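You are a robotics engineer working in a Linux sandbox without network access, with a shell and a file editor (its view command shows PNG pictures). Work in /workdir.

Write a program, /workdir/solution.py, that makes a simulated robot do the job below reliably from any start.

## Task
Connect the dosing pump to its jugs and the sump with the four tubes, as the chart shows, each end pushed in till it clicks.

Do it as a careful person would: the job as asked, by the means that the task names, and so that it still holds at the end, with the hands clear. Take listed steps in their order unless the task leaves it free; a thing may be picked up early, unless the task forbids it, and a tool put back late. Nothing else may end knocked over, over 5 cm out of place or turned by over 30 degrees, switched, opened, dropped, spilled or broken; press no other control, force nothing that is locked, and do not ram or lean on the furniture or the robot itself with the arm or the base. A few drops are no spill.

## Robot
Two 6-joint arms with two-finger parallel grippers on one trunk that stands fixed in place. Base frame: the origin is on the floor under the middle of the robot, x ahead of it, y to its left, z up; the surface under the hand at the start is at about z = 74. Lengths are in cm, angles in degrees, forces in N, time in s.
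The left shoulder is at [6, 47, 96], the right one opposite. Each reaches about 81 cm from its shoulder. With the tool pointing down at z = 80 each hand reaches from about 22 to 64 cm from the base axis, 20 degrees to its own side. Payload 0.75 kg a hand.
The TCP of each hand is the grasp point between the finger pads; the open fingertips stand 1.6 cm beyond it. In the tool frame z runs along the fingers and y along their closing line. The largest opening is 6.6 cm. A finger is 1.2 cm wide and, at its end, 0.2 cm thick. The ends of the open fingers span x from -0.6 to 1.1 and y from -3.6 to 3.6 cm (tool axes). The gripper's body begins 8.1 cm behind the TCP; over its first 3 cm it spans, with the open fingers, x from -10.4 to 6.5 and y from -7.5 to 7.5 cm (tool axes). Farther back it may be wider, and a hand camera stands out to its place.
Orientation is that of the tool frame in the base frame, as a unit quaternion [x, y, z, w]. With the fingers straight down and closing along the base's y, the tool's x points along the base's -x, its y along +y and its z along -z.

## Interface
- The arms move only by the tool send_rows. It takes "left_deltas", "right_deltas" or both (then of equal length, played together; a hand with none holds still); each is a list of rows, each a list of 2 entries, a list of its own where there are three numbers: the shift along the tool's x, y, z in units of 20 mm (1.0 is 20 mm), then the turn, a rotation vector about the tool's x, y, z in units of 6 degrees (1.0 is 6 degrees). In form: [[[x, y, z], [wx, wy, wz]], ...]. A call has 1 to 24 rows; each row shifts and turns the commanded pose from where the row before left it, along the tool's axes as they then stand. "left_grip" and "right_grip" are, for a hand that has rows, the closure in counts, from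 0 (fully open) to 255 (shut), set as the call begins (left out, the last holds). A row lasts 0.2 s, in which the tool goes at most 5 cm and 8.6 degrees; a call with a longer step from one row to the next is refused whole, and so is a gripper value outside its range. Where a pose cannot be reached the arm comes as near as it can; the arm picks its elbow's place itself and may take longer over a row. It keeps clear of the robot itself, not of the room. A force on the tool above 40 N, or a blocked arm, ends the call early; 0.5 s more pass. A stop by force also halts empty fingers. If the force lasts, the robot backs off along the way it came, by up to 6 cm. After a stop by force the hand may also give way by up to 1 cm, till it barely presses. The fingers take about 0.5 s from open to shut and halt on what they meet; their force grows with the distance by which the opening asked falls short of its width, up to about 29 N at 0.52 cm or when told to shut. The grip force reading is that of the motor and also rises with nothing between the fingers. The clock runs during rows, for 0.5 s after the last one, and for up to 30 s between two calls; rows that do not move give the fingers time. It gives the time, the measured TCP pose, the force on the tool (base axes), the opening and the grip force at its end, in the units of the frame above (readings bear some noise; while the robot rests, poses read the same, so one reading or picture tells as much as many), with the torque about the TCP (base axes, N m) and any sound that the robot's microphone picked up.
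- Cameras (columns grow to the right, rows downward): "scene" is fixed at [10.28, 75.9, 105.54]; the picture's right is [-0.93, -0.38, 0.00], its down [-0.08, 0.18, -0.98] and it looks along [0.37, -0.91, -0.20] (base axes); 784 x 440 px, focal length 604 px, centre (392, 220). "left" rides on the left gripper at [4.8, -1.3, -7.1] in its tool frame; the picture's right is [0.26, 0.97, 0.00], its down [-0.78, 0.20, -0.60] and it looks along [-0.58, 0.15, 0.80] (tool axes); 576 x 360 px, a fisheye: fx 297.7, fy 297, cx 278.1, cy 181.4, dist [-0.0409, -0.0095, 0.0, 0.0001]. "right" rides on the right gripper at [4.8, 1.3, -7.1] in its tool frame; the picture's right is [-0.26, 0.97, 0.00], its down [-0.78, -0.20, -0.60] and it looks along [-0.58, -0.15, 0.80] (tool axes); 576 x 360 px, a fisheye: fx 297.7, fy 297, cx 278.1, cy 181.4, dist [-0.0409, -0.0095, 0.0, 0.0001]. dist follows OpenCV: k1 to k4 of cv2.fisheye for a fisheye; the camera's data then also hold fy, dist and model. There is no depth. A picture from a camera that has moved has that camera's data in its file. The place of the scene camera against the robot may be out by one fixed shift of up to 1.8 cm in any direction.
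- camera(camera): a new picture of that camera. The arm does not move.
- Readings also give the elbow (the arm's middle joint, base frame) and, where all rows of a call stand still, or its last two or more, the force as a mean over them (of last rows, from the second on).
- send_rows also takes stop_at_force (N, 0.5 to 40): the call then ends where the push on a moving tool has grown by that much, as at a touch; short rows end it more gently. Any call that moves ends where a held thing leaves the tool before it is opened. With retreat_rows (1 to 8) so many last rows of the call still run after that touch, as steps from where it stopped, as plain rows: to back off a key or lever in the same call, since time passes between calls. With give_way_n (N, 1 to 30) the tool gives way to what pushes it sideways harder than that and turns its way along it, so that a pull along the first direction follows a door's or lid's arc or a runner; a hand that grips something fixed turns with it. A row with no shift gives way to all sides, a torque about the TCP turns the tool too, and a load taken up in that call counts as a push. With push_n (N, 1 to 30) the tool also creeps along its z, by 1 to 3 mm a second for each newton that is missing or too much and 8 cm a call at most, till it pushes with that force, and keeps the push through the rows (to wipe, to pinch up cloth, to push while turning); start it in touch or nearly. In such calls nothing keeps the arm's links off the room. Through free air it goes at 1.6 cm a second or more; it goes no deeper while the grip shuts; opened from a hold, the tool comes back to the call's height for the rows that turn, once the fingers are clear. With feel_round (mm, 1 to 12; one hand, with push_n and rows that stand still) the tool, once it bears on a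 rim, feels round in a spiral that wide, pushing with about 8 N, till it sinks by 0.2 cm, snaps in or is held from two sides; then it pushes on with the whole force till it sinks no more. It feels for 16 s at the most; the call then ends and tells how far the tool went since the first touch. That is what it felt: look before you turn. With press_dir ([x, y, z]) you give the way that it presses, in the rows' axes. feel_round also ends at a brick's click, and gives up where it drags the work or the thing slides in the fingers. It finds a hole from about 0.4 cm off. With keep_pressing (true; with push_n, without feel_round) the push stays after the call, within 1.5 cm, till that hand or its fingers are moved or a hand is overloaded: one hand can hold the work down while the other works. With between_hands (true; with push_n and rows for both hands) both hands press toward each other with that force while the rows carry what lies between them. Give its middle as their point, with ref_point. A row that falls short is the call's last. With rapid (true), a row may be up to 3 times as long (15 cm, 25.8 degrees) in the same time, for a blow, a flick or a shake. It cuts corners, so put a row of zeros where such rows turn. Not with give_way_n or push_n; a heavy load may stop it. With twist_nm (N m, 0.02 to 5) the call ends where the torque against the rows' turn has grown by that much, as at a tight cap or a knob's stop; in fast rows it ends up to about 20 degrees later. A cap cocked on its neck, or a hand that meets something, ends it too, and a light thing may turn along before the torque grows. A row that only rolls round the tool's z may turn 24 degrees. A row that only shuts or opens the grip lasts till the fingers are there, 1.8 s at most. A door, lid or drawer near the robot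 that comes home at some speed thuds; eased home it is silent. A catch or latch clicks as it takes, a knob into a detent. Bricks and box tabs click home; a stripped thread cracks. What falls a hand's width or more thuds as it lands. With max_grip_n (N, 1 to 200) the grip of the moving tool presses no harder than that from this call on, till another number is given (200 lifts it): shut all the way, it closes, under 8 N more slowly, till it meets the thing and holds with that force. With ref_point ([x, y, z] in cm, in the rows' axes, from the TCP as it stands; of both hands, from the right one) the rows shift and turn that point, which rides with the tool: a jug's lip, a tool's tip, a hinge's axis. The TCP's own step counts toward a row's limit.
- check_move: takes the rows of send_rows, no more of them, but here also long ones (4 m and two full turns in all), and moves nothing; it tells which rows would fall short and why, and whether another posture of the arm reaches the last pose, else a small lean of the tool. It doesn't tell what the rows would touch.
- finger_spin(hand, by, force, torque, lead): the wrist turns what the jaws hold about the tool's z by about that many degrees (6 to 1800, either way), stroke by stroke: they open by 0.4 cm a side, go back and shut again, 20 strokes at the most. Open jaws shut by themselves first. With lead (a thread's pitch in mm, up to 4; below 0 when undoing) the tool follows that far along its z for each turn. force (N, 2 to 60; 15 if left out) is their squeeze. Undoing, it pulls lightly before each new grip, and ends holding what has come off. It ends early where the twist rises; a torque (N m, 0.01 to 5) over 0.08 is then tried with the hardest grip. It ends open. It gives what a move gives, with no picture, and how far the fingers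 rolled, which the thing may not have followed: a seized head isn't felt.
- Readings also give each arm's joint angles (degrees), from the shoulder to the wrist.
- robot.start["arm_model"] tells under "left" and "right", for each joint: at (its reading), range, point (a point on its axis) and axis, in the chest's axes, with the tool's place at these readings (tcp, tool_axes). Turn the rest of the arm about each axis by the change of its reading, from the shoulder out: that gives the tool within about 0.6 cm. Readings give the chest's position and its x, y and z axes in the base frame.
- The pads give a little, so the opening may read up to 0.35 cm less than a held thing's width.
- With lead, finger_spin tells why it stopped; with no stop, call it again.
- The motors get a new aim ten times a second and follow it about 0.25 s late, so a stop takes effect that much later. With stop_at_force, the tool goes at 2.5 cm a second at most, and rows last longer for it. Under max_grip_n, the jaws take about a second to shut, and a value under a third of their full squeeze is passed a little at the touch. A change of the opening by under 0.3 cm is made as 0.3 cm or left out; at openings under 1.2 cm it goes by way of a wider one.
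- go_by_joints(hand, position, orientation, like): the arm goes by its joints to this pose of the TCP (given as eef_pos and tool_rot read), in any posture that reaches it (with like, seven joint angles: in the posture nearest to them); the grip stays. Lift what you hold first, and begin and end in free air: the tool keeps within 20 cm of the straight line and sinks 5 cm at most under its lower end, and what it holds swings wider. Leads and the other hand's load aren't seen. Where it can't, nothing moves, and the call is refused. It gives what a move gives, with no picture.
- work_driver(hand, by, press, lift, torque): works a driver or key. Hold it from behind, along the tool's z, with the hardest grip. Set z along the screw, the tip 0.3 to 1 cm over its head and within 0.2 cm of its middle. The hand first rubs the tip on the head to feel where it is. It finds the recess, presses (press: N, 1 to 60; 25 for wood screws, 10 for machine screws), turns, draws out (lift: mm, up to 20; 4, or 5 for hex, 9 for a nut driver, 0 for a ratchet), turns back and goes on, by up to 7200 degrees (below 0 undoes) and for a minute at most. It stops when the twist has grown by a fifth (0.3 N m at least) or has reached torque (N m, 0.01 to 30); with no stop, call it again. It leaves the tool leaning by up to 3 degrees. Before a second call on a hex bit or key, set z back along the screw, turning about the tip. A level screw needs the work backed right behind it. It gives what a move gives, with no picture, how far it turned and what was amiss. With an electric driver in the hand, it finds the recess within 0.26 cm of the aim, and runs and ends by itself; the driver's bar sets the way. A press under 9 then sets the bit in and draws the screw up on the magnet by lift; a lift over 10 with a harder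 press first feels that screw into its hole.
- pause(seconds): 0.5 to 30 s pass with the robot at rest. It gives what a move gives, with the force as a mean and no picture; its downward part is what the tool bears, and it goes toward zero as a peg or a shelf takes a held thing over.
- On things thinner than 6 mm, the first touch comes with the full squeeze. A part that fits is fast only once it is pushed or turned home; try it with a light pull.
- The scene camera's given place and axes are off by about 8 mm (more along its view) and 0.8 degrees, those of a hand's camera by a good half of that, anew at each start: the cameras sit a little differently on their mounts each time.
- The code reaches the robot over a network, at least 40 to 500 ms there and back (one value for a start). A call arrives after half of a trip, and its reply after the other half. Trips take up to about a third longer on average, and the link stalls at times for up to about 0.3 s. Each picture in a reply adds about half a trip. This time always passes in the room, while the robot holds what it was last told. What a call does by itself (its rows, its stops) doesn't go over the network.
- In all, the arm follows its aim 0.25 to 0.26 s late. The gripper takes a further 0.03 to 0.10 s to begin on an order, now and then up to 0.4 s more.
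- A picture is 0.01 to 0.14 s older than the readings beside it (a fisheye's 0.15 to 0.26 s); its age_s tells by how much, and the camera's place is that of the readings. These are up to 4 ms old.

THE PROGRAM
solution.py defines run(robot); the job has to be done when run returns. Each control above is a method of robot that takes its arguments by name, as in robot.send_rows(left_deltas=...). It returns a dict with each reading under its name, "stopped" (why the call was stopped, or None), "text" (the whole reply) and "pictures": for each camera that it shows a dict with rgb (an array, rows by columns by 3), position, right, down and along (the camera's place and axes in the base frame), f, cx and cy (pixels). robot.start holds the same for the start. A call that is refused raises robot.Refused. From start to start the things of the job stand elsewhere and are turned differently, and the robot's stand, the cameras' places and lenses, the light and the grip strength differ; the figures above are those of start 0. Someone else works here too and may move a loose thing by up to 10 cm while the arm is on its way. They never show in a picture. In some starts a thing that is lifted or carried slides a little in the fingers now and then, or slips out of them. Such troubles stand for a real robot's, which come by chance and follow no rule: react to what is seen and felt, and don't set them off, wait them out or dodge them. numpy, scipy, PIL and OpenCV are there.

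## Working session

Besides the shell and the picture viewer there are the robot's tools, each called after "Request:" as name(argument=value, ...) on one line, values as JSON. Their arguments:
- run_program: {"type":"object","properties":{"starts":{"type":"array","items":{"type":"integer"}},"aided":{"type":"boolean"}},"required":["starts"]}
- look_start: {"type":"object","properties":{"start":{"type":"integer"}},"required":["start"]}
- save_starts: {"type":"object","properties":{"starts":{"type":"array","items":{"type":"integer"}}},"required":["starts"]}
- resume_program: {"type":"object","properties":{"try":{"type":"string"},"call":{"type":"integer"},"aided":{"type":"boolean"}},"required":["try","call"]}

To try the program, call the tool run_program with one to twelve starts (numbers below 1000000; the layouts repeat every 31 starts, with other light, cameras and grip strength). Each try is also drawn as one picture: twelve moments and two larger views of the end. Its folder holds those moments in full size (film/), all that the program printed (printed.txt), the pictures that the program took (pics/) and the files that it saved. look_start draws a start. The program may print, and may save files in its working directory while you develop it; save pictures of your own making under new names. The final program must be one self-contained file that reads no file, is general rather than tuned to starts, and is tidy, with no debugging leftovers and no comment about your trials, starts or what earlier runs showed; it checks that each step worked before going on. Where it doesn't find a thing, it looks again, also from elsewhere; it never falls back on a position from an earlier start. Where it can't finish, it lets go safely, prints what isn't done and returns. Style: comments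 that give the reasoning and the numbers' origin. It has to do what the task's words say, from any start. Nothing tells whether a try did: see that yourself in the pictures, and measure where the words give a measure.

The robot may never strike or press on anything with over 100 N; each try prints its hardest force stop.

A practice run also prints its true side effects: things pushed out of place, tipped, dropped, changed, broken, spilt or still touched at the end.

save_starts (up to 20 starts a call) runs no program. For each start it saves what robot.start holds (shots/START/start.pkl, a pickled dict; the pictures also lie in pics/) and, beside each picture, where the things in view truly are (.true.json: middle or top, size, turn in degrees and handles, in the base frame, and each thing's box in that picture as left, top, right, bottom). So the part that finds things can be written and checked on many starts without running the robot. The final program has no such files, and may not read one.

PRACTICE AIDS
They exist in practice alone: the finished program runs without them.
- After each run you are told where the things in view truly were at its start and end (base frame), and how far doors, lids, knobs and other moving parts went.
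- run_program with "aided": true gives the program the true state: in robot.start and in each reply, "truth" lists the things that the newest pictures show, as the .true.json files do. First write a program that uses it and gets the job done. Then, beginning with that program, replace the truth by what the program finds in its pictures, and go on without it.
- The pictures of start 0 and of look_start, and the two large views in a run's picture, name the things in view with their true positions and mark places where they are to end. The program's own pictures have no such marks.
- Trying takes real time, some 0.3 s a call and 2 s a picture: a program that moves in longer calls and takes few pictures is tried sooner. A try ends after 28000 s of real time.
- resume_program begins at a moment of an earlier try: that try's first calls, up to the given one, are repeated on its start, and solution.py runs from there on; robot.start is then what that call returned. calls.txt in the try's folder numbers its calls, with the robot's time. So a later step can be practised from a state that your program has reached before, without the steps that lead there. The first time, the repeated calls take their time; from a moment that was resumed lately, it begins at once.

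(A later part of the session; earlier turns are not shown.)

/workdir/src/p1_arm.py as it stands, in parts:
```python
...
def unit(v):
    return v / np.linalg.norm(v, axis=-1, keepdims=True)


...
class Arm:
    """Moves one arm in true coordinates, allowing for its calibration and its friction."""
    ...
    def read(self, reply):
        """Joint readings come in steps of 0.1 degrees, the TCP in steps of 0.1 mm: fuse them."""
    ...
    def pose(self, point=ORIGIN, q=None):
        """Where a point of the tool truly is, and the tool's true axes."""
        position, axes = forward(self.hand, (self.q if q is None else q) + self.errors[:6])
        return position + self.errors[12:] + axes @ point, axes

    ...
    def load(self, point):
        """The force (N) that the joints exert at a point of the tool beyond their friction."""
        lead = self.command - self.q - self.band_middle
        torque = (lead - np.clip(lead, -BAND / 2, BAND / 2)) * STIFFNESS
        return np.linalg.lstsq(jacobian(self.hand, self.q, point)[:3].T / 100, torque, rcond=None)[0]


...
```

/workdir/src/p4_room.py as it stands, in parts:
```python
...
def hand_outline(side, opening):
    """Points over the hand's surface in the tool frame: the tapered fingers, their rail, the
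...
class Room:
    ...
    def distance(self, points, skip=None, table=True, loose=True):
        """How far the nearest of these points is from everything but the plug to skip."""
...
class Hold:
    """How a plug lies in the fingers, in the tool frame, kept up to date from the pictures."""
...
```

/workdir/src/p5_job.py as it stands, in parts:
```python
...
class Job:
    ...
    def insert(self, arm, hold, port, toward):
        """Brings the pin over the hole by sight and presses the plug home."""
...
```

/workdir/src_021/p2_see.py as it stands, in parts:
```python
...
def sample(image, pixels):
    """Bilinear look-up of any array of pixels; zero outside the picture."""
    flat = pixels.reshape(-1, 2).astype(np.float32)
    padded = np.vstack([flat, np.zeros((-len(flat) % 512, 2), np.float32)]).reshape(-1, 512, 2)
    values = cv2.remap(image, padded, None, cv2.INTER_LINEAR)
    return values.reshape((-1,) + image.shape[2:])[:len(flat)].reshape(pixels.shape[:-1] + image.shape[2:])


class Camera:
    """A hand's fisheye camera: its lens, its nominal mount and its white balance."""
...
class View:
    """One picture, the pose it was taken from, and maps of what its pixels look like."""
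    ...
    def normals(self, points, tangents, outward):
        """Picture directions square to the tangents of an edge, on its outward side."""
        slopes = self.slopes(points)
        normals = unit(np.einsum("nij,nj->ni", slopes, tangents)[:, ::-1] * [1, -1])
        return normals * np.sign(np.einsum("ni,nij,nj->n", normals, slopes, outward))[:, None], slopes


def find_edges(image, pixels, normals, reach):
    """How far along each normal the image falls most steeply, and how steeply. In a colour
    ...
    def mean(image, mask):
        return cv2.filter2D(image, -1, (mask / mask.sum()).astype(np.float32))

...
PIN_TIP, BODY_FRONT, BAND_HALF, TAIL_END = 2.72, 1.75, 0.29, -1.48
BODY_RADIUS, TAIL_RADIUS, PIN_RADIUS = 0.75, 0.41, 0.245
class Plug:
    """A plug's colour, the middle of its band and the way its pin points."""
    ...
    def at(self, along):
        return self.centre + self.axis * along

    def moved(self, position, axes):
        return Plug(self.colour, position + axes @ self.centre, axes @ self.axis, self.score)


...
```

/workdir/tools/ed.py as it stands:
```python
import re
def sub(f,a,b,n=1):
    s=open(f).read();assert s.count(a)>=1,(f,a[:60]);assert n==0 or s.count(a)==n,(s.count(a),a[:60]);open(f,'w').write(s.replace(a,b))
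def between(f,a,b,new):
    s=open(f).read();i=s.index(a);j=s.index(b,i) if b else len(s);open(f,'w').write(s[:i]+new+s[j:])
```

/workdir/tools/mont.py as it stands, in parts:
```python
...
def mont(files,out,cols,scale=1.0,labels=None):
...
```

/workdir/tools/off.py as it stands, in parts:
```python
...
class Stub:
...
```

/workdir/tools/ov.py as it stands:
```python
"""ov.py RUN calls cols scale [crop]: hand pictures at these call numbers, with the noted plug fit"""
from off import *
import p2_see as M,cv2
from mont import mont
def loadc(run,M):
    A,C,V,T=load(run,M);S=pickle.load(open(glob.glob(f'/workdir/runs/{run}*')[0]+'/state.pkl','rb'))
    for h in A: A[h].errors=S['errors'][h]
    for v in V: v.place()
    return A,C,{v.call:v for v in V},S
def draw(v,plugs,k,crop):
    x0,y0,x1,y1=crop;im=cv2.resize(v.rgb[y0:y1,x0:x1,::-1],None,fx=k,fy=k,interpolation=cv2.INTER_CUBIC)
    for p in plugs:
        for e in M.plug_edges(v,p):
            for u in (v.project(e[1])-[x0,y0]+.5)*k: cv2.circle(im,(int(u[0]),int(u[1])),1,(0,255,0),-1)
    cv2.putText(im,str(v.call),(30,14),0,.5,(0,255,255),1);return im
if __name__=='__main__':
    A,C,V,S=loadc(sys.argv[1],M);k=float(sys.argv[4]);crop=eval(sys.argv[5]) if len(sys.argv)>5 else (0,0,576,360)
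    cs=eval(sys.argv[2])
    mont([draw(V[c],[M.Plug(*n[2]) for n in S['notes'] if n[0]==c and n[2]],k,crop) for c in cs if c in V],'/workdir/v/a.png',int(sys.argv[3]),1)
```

View /workdir/v/a.png

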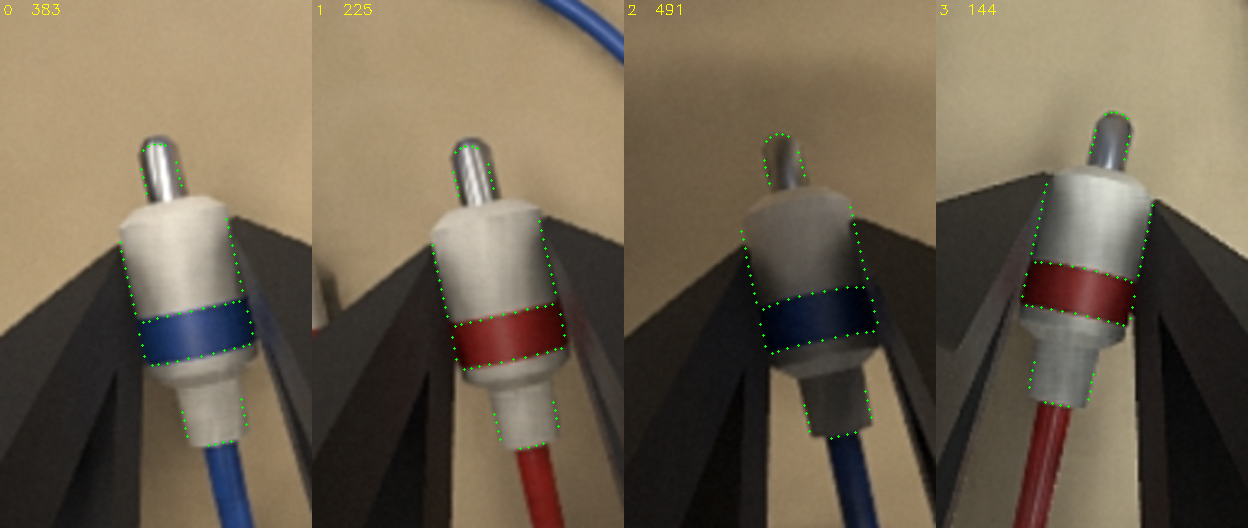

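```bash
cd /workdir/tools; cat > mkheld.py <<'E'
from ov import *
import p5_job as M5
D=[]
for d in sorted(sum((glob.glob(f'/workdir/runs/{g}*') for g in sys.argv[1].split(',')),[])):
    run=d.split('/')[-1];L=pickle.load(open(d+'/log.pkl','rb'))
    if not L[0][2].get('truth'): continue
    S=pickle.load(open(d+'/state.pkl','rb'));N=S['notes']
    rb=Stub(L[0][2]);A={h:M.Arm(rb,h) for h in M.SIDE};C={h:M.Camera(A[h]) for h in A}
    for h in A:
        i=next(i for i,l in enumerate(L) if l[0]=='camera' and l[1]['camera']==h);A[h].read(L[i-1][2]);M.View(C[h],L[i][2]['pictures'][h]['rgb']);A[h].errors=S['errors'][h]
    T0={}
    for l in L[:50]:
        for t in l[2].get('truth') or []: T0.setdefault((t['name'],tuple(t['centre'])),t)
    P0=[np.array(k[1]) for k in T0 if 'plug' in k[0]];g=[]
    for c,a,p in N:
        if a[0]=='pick view':
            q=p[1]+.6*p[2];e=min((q-t for t in P0),key=np.linalg.norm)
            if np.linalg.norm(e)<1.2: g.append(e)
    gauge=np.median(g,0)*[1,1,0]
    for i,(c,a,p) in enumerate(N):
        if a[0]=='closed' and N[i+1][1][0]=='held':
            c2,h2,p2=N[i+1];h=L[c2][1]['camera'];A[h].read(L[c2-1][2]);pos,ax=A[h].pose()
            t=min((t for t in L[c2][2]['truth'] if 'plug' in t['name']),key=lambda t:np.linalg.norm(t['centre']-p2[1]))
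            D.append(dict(run=run,call=c2,hand=h,rgb=L[c2][2]['pictures'][h]['rgb'],start={k:(v if k!='pictures' else {h:{**v[h],'rgb':None}}) for k,v in L[0][2].items()},errors=A[h].errors,gains=C[h].gains,reply={k:v for k,v in L[c2-1][2].items() if k!='truth'},prior=(p2[0],a[2],a[3]),true=np.array(t['centre'])+gauge,tilt=t.get('tilt'),t=t))
pickle.dump(D,open('/workdir/held.pkl','wb'));print(len(D),[d['tilt'] for d in D])
E
python mkheld.py 020,021,022
cat > evheld.py <<'E'
from ov import *
import p4_room as M4
D=pickle.load(open('/workdir/held.pkl','rb'));R=[];ims=[];sel=eval(sys.argv[1]) if len(sys.argv)>1 else []
for k,d in enumerate(D):
    arm=M.Arm(Stub(d['start']),d['hand']);cam=M.Camera(arm);cam.gains=d['gains'];arm.errors=d['errors'];arm.read(d['reply'])
    v=M.View(cam,d['rgb']);v.rgb=d['rgb'];v.call=k;pr=M.Plug(*d['prior'])
    try: h=M4.Hold(arm,pr,v).plug
    except M.Trouble: print(k,'trouble');continue
    row=[k,d['hand']=='right']
    for p in (h,pr):
        w=p.moved(*arm.pose());wn=M.unit(-M.UP+w.axis*w.axis[2]);e=w.at(.62)-d['true']
        row+=[e@wn,e@w.axis,np.degrees(np.arccos(-w.axis[2]))-(d['tilt'] or np.nan)]
    R.append(row+[h.score,d['tilt'] or np.nan])
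    if k in sel: x=275 if d['hand']=='right' else 282;ims.append(draw(v,[h.moved(*arm.pose())],2.2,(x-55,70,x+55,255)))
R=np.array(R,float)
if len(sys.argv)<3:
  for r in R: print('%2d %s fit %5.2f %5.2f %4.1f | prior %5.2f %5.2f %4.1f | %.2f %.0f'%(r[0],'lr'[int(r[1])],*r[2:]))
for name,m in (('l flat',(R[:,1]==0)&(R[:,9]>75)),('r flat',(R[:,1]==1)&(R[:,9]>75)),('dipped',R[:,9]<=75)): print(name,m.sum(),np.nanmean(R[m,2:9],0),np.nanstd(R[m,2:9],0))
if ims: mont(ims,'/workdir/v/a.png',5,1)
E
python evheld.py
```

```text
54 [90, 54, 90, 90, 53, 90, 90, 71, 90, 91, 90, 54, 90, 91, 90, 61, 90, 91, 91, 91, 89, 101, 91, 96, 89, 54, 90, 89, 54, 91, 55, 90, 90, 56, 68, 90, 90, 91, 90, 90, 53, 89, 48, 91, 29, 89, 51, 91, 37, 90, 56, 55, 91, 91]
37 trouble
 0 l fit  0.20  0.07 -3.3 | prior  0.36  0.02 -8.8 | 0.73 90
 1 l fit  0.05  0.17 -4.4 | prior -0.13  0.19 -2.0 | 0.69 54
 2 l fit -0.02 -0.03 -3.2 | prior  0.03  0.03 -2.5 | 0.75 90
 3 l fit  0.22  0.10 -1.7 | prior  0.14  0.07 -4.1 | 0.80 90
 4 l fit -0.05  0.12 -2.5 | prior -0.22  0.01 -2.7 | 0.56 53
 5 l fit  0.14  0.02 -3.0 | prior  0.16  0.03 -3.7 | 0.77 90
 6 l fit  0.15  0.09 -3.6 | prior  0.10  0.12 -4.1 | 0.77 90
 7 l fit  0.01  0.22 -2.0 | prior -0.04  0.19 -3.5 | 0.77 71
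 8 l fit  0.07 -0.05 -3.8 | prior  0.03  0.02 -4.2 | 0.79 90
 9 l fit  0.14  0.02 -2.4 | prior  0.06  0.02 -4.8 | 0.80 91
10 l fit  0.02 -0.07 -2.8 | prior  0.11 -0.02 -3.3 | 0.70 90
11 l fit  0.03 -0.01 -4.4 | prior -0.07 -0.07 -3.4 | 0.65 54
12 l fit -0.02 -0.10 -2.7 | prior  0.05 -0.11 -3.6 | 0.76 90
13 l fit  0.21  0.13 -2.8 | prior  0.13  0.06 -5.5 | 0.68 91
14 l fit  0.23  0.06 -3.1 | prior  0.18  0.02 -4.8 | 0.69 90
15 r fit  0.30 -0.02 -3.5 | prior  0.06 -0.13 -10.7 | 0.65 61
16 l fit  0.24 -0.01 -4.7 | prior  0.01 -0.00 -5.9 | 0.62 90
17 r fit  0.25  0.11 -5.8 | prior  0.30  0.12 -8.1 | 0.73 91
18 r fit  0.21  0.13 -6.9 | prior  0.30  0.05 -12.0 | 0.70 91
19 l fit  0.19 -0.68 -3.1 | prior  0.19 -0.67 -4.5 | 0.76 91
20 r fit  0.39  0.79 -4.2 | prior  0.14  0.75 -7.2 | 0.76 89
21 r fit  0.64 -0.12 -2.7 | prior  0.44  0.32 -3.8 | 0.70 101
22 r fit  0.34  0.46 -4.8 | prior  0.25  0.45 -8.8 | 0.72 91
23 r fit  0.36  0.70 -6.2 | prior  0.37  0.78 -14.5 | 0.77 96
24 l fit  0.19  0.14 -4.2 | prior  0.23  0.15 -4.6 | 0.72 89
25 l fit  0.01  0.13 -4.5 | prior -0.04  0.08 -3.7 | 0.76 54
26 r fit  0.47 -0.05 -2.8 | prior  0.21  0.15 -1.4 | 0.73 90
27 l fit  0.08  0.16 -4.4 | prior  0.17  0.13 -3.6 | 0.82 89
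28 r fit  0.02  0.01 -3.1 | prior -0.02  0.01 -1.8 | 0.76 54
29 r fit  0.23  0.10 -6.0 | prior  0.21  0.08 -9.1 | 0.70 91
30 r fit  0.07  0.10 -2.3 | prior -0.06  0.04 -3.7 | 0.70 55
31 r fit  0.42  0.00 -5.7 | prior  0.12 -0.03 -10.9 | 0.69 90
32 l fit  0.19 -0.12 -4.1 | prior  0.24 -0.09 -3.3 | 0.77 90
33 l fit  0.34  0.03 -4.5 | prior  0.03  0.07 -6.5 | 0.72 56
34 l fit  0.13  0.17 -3.8 | prior  0.08  0.16 -4.0 | 0.69 68
35 l fit -0.03 -0.14 -3.4 | prior  0.05 -0.11 -4.0 | 0.80 90
36 r fit  0.36 -0.02 -8.1 | prior  0.64  0.11 -10.7 | 0.72 90
38 r fit  0.28  0.05 -6.8 | prior  0.16  0.02 -11.7 | 0.79 90
39 l fit  0.21  0.03 -1.8 | prior  0.15  0.03 -3.3 | 0.77 90
40 r fit  0.02 -0.05 -3.0 | prior -0.07 -0.06 -2.2 | 0.58 53
41 l fit  0.14  0.03 -2.5 | prior  0.11  0.04 -3.6 | 0.80 89
42 l fit  0.05  0.05 -4.2 | prior  0.15  0.04 -1.3 | 0.76 48
43 r fit  0.37 -0.05 -5.6 | prior  0.26 -0.00 -9.3 | 0.75 91
44 r fit  0.04  0.04 -3.1 | prior -0.01  0.03 -0.9 | 0.58 29
45 r fit  0.35 -0.01 -4.5 | prior  0.25 -0.01 -8.5 | 0.80 89
46 r fit -0.00  0.10 -3.7 | prior -0.07  0.11 -2.2 | 0.58 51
47 l fit -0.05  0.01 -2.2 | prior  0.04  0.06 -2.9 | 0.85 91
48 l fit -0.08  0.04 -1.7 | prior  0.14  0.21 -0.5 | 0.63 37
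49 l fit  0.02 -0.04 -3.3 | prior  0.10 -0.03 -3.8 | 0.77 90
50 l fit -0.02  0.01 -2.8 | prior -0.33 -0.16 -3.7 | 0.75 56
51 l fit -0.01 -0.00 -2.5 | prior  0.04  0.00 -1.4 | 0.73 55
52 r fit  0.12  0.04 -5.1 | prior  0.04  0.05 -2.6 | 0.79 91
53 r fit  0.13 -0.02 -7.6 | prior  0.13 -0.02 -9.6 | 0.76 91
l flat 21 [ 0.12 -0.02 -3.14  0.13 -0.01 -4.24  0.76] [0.1  0.17 0.78 0.08 0.16 1.29 0.05]
r flat 15 [ 0.33  0.14 -5.53  0.26  0.19 -8.54  0.74] [0.13 0.27 1.51 0.14 0.26 3.47 0.03]
dipped 17 [ 0.05  0.06 -3.29 -0.03  0.04 -3.19  0.68] [0.11 0.07 0.88 0.12 0.11 2.34 0.07]
```

```bash
cd /workdir; cat > /tmp/a.py <<'E'
import sys;sys.path.insert(0,'/workdir/tools')
from ed import *
f='src/p2_see.py'
between(f,'def find_edges(','def robust_step','''def find_edges(image, pixels, normals, reach):
    """How far along each normal the image falls most steeply, and how steeply. In a colour
    image any change counts, and the outermost clear one is taken: a highlight on metal has
    far steeper edges than the metal's outline."""
    margin = np.ceil(reach) + 1
    steps = np.arange(-margin, margin + 0.01, 0.5)
    profile = sample(image, pixels[:, None] + steps[:, None] * normals[:, None])
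    fall, steps = profile[:, :-2] - profile[:, 2:], steps[1:-1]
    if image.ndim == 3:
        fall = np.linalg.norm(fall, axis=-1) / np.sqrt(3)
        fall = np.pad(fall, ((0, 0), (1, 1)), constant_values=np.inf)
        peaks = (fall[:, 1:-1] >= fall[:, :-2]) & (fall[:, 1:-1] > fall[:, 2:])
        fall = fall[:, 1:-1]
        clear = peaks & (fall > np.maximum(5, 0.2 * fall.max(1, keepdims=True)))
        liking = fall * np.exp(-0.5 * (steps / (1.2 * reach)) ** 2) + 1000 * clear * (steps + margin)
    else:
        liking = fall * np.exp(-0.5 * (steps / (1.2 * reach)) ** 2)
    index = np.argmax(liking, 1).clip(1, len(steps) - 2)
    before, peak, after = (fall[np.arange(len(index)), index + k] for k in (-1, 0, 1))
    between = np.clip(0.5 * (before - after) / np.minimum(before - 2 * peak + after, -1e-6), -1, 1)
    inside = ((pixels > 3) & (pixels < np.array(image.shape[1::-1]) - 4)).all(1)
    return steps[index] + 0.5 * between, peak * inside


''')
E
python /tmp/a.py; cd tools; python evheld.py "[45,43,31,18,41,3,5,46,25,40]" q
```

```text
37 trouble
l flat 21 [ 0.12 -0.02 -3.12  0.13 -0.01 -4.24  0.76] [0.1  0.17 0.76 0.08 0.16 1.29 0.05]
r flat 15 [ 0.16  0.18 -2.74  0.26  0.19 -8.54  0.76] [0.13 0.25 1.14 0.14 0.26 3.47 0.05]
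dipped 17 [ 0.03  0.07 -2.96 -0.03  0.04 -3.19  0.68] [0.14 0.09 1.84 0.12 0.11 2.34 0.07]
```

View /workdir/v/a.png

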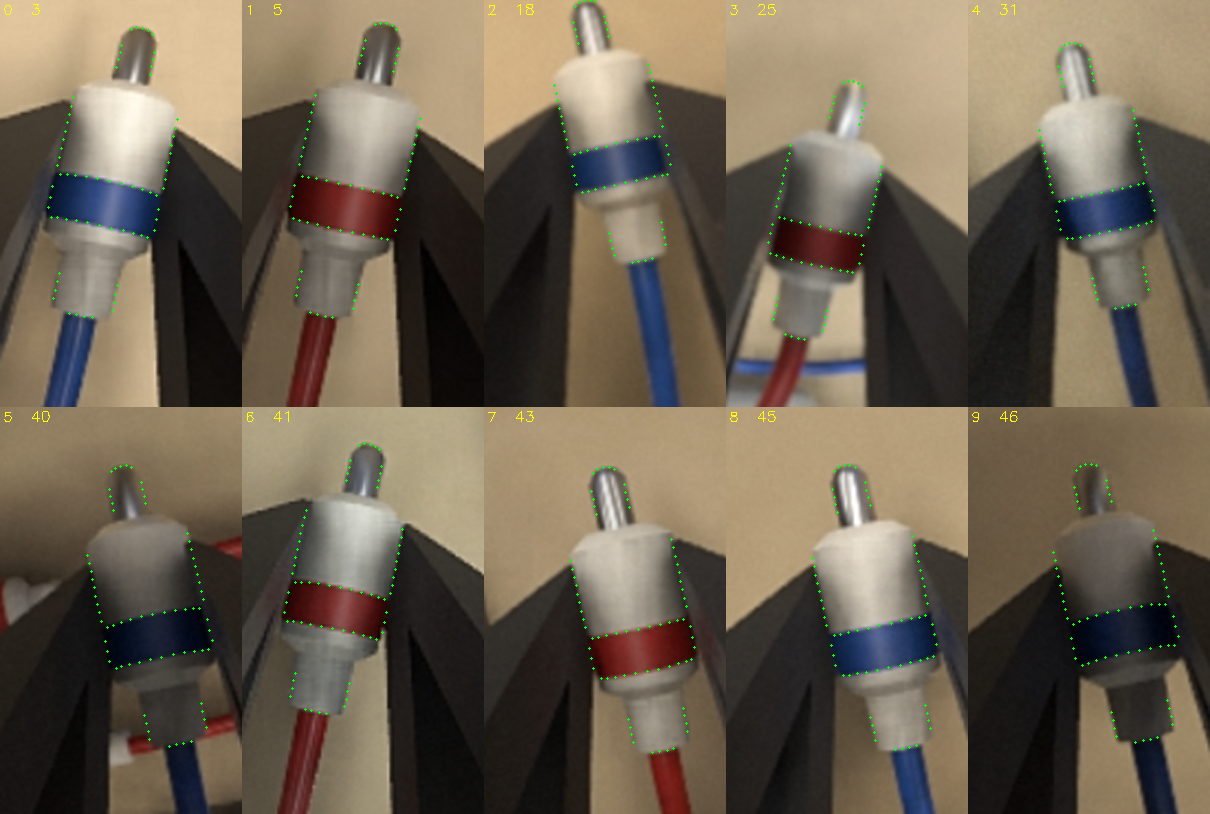

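```bash
cd /workdir/tools; cat > tune.py <<'E'
from ov import *
import p4_room as M4
D=pickle.load(open('/workdir/held.pkl','rb'));V=[]
for k,d in enumerate(D):
    if k in (19,20,21,22,23,37,26,15,16): continue
    arm=M.Arm(Stub(d['start']),d['hand']);cam=M.Camera(arm);cam.gains=d['gains'];arm.errors=d['errors'];arm.read(d['reply'])
    V.append((arm,M.View(cam,d['rgb']),d))
def ev(**k):
    old={n:getattr(M,n) for n in k}
    for n in k: setattr(M,n,k[n])
    R=[]
    for arm,v,d in V:
        h=M4.Hold(arm,M.Plug(*d['prior']),v).plug;w=h.moved(*arm.pose());wn=M.unit(-M.UP+w.axis*w.axis[2]);e=w.at(.62)-d['true']
        R.append([e@wn,np.degrees(np.arccos(-w.axis[2]))-d['tilt'],h.score,d['tilt']>75])
    R=np.array(R);f=R[:,3]>0;print(k,'flat',R[f,:3].mean(0),R[f,:2].std(0),'dip',R[~f,:3].mean(0),R[~f,:2].std(0))
    for n in k: setattr(M,n,old[n])
if __name__=='__main__':
  ev()
  for k in (dict(PIN_TIP=2.68),dict(TAIL_END=-1.52),dict(PIN_TIP=2.68,TAIL_END=-1.52),dict(PIN_TIP=2.66,TAIL_END=-1.5),dict(PIN_TIP=2.64,TAIL_END=-1.52),dict(BAND_HALF=.3),dict(BODY_RADIUS=.73),dict(BODY_RADIUS=.77),dict(TAIL_RADIUS=.39),dict(PIN_RADIUS=.26)): ev(**k)
E
python tune.py
```

```text
{} flat [ 0.1  -2.89  0.77] [0.09 0.74] dip [ 0.02 -2.94  0.68] [0.12 1.89]
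{'PIN_TIP': 2.68} flat [ 0.05 -1.86  0.77] [0.08 0.64] dip [-0.02 -2.06  0.69] [0.09 1.31]
{'TAIL_END': -1.52} flat [ 0.22 -1.78  0.78] [0.09 0.71] dip [ 0.12 -1.68  0.68] [0.11 1.78]
{'PIN_TIP': 2.68, 'TAIL_END': -1.52} flat [ 0.17 -0.82  0.78] [0.09 1.  ] dip [ 0.09 -0.77  0.69] [0.08 1.24]
{'PIN_TIP': 2.66, 'TAIL_END': -1.5} flat [ 0.09 -1.1   0.77] [0.1  0.98] dip [ 0.01 -0.86  0.69] [0.08 1.31]
{'PIN_TIP': 2.64, 'TAIL_END': -1.52} flat [0.12 0.08 0.78] [0.1  1.03] dip [0.05 0.15 0.68] [0.08 1.35]
{'BAND_HALF': 0.3} flat [ 0.13 -2.75  0.79] [0.1  0.83] dip [ 0.05 -2.64  0.68] [0.12 1.82]
{'BODY_RADIUS': 0.73} flat [ 0.07 -3.42  0.79] [0.1  0.67] dip [-0.   -3.12  0.69] [0.13 1.79]
{'BODY_RADIUS': 0.77} flat [ 0.15 -2.62  0.74] [0.11 1.34] dip [ 0.06 -2.94  0.67] [0.1  1.35]
{'TAIL_RADIUS': 0.39} flat [ 0.09 -3.08  0.78] [0.09 0.63] dip [-0.   -3.11  0.67] [0.13 1.84]
{'PIN_RADIUS': 0.26} flat [ 0.1  -3.07  0.8 ] [0.09 0.63] dip [ 0.02 -2.98  0.69] [0.07 1.41]
```

```bash
cd /workdir; sed -i 's/^PIN_TIP, BODY_FRONT, BAND_HALF, TAIL_END = .*/PIN_TIP, BODY_FRONT, BAND_HALF, TAIL_END = 2.63, 1.72, 0.3, -1.49/; s/^BODY_RADIUS, TAIL_RADIUS, PIN_RADIUS = .*/BODY_RADIUS, TAIL_RADIUS, PIN_RADIUS = 0.75, 0.4, 0.26/' src/p2_see.py; cd tools; python evheld.py "[]" q; python ov.py 022_start0 "[180,201,203,215,229,231]" 3 .72; python - <<'E'
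from off import *
import p5_job as M
L=pickle.load(open('/workdir/runs/022_start0/log.pkl','rb'));S=pickle.load(open('/workdir/runs/022_start0/state.pkl','rb'))
arm=M.Arm(Stub(L[0][2]),'left');arm.errors=S['errors']['left'];room=M.Room()
for t,(p,y) in zip(room.things,S['things']): t.position,t.yaw=p,y
for c in range(203,209):
    if 'left_eef_pos' in L[c][2]:
        arm.read(L[c][2]);o=M.hand_outline(1,3.2);p,a=arm.pose();d=[room.distance((p+a@x)[None],table=False) for x in o];i=np.argmin(d)
        print(c,L[c][0],arm.pose(M.GRIP_POINT)[0],arm.force,min(d),o[i],p+a@o[i],[(t['centre'],t['yaw']) for t in L[c][2]['truth'] if 'buffer' in t['name']])
E
```

```text
37 trouble
l flat 21 [ 0.07  0.01 -0.21  0.13 -0.01 -4.24  0.79] [0.07 0.17 0.57 0.08 0.16 1.29 0.05]
r flat 15 [ 0.11  0.2  -1.22  0.26  0.19 -8.54  0.78] [0.15 0.25 1.16 0.14 0.26 3.47 0.05]
dipped 17 [-0.    0.11 -0.54 -0.03  0.04 -3.19  0.69] [0.07 0.08 0.97 0.12 0.11 2.34 0.08]
204 send_rows [41.44  2.51 77.84] [-2.3  0.4  8.1] 0.12358197866568865 [-3.5 -7.5 -7.5] [44.67 12.37 83.6 ] [([50.6, 12.3, 79.9], -107.0)]
205 send_rows [41.74  2.07 77.92] [-3.7  0.9 19.4] -0.31069612707897765 [-3.5 -7.5 -7.5] [45.01 12.01 83.51] [([50.8, 12.1, 79.9], -106.0)]
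206 send_rows [42.21  1.64 78.08] [-7.8  2.9 38.2] -0.7884157264890534 [-3.5 -7.5 -7.5] [45.43 11.75 83.4 ] [([51.1, 11.9, 79.9], -106.0)]
207 send_rows [42.2   1.61 78.16] [-0.9  2.5  2.5] -0.8527303685445213 [-3.5 -7.5 -7.5] [45.49 11.7  83.49] [([51.2, 11.8, 79.9], -106.0)]
208 send_rows [42.3   1.59 78.13] [-2.  -0.2 29.4] -0.8665583475637302 [-3.5 -7.5 -7.5] [45.51 11.72 83.43] [([51.2, 11.8, 79.9], -106.0)]
```

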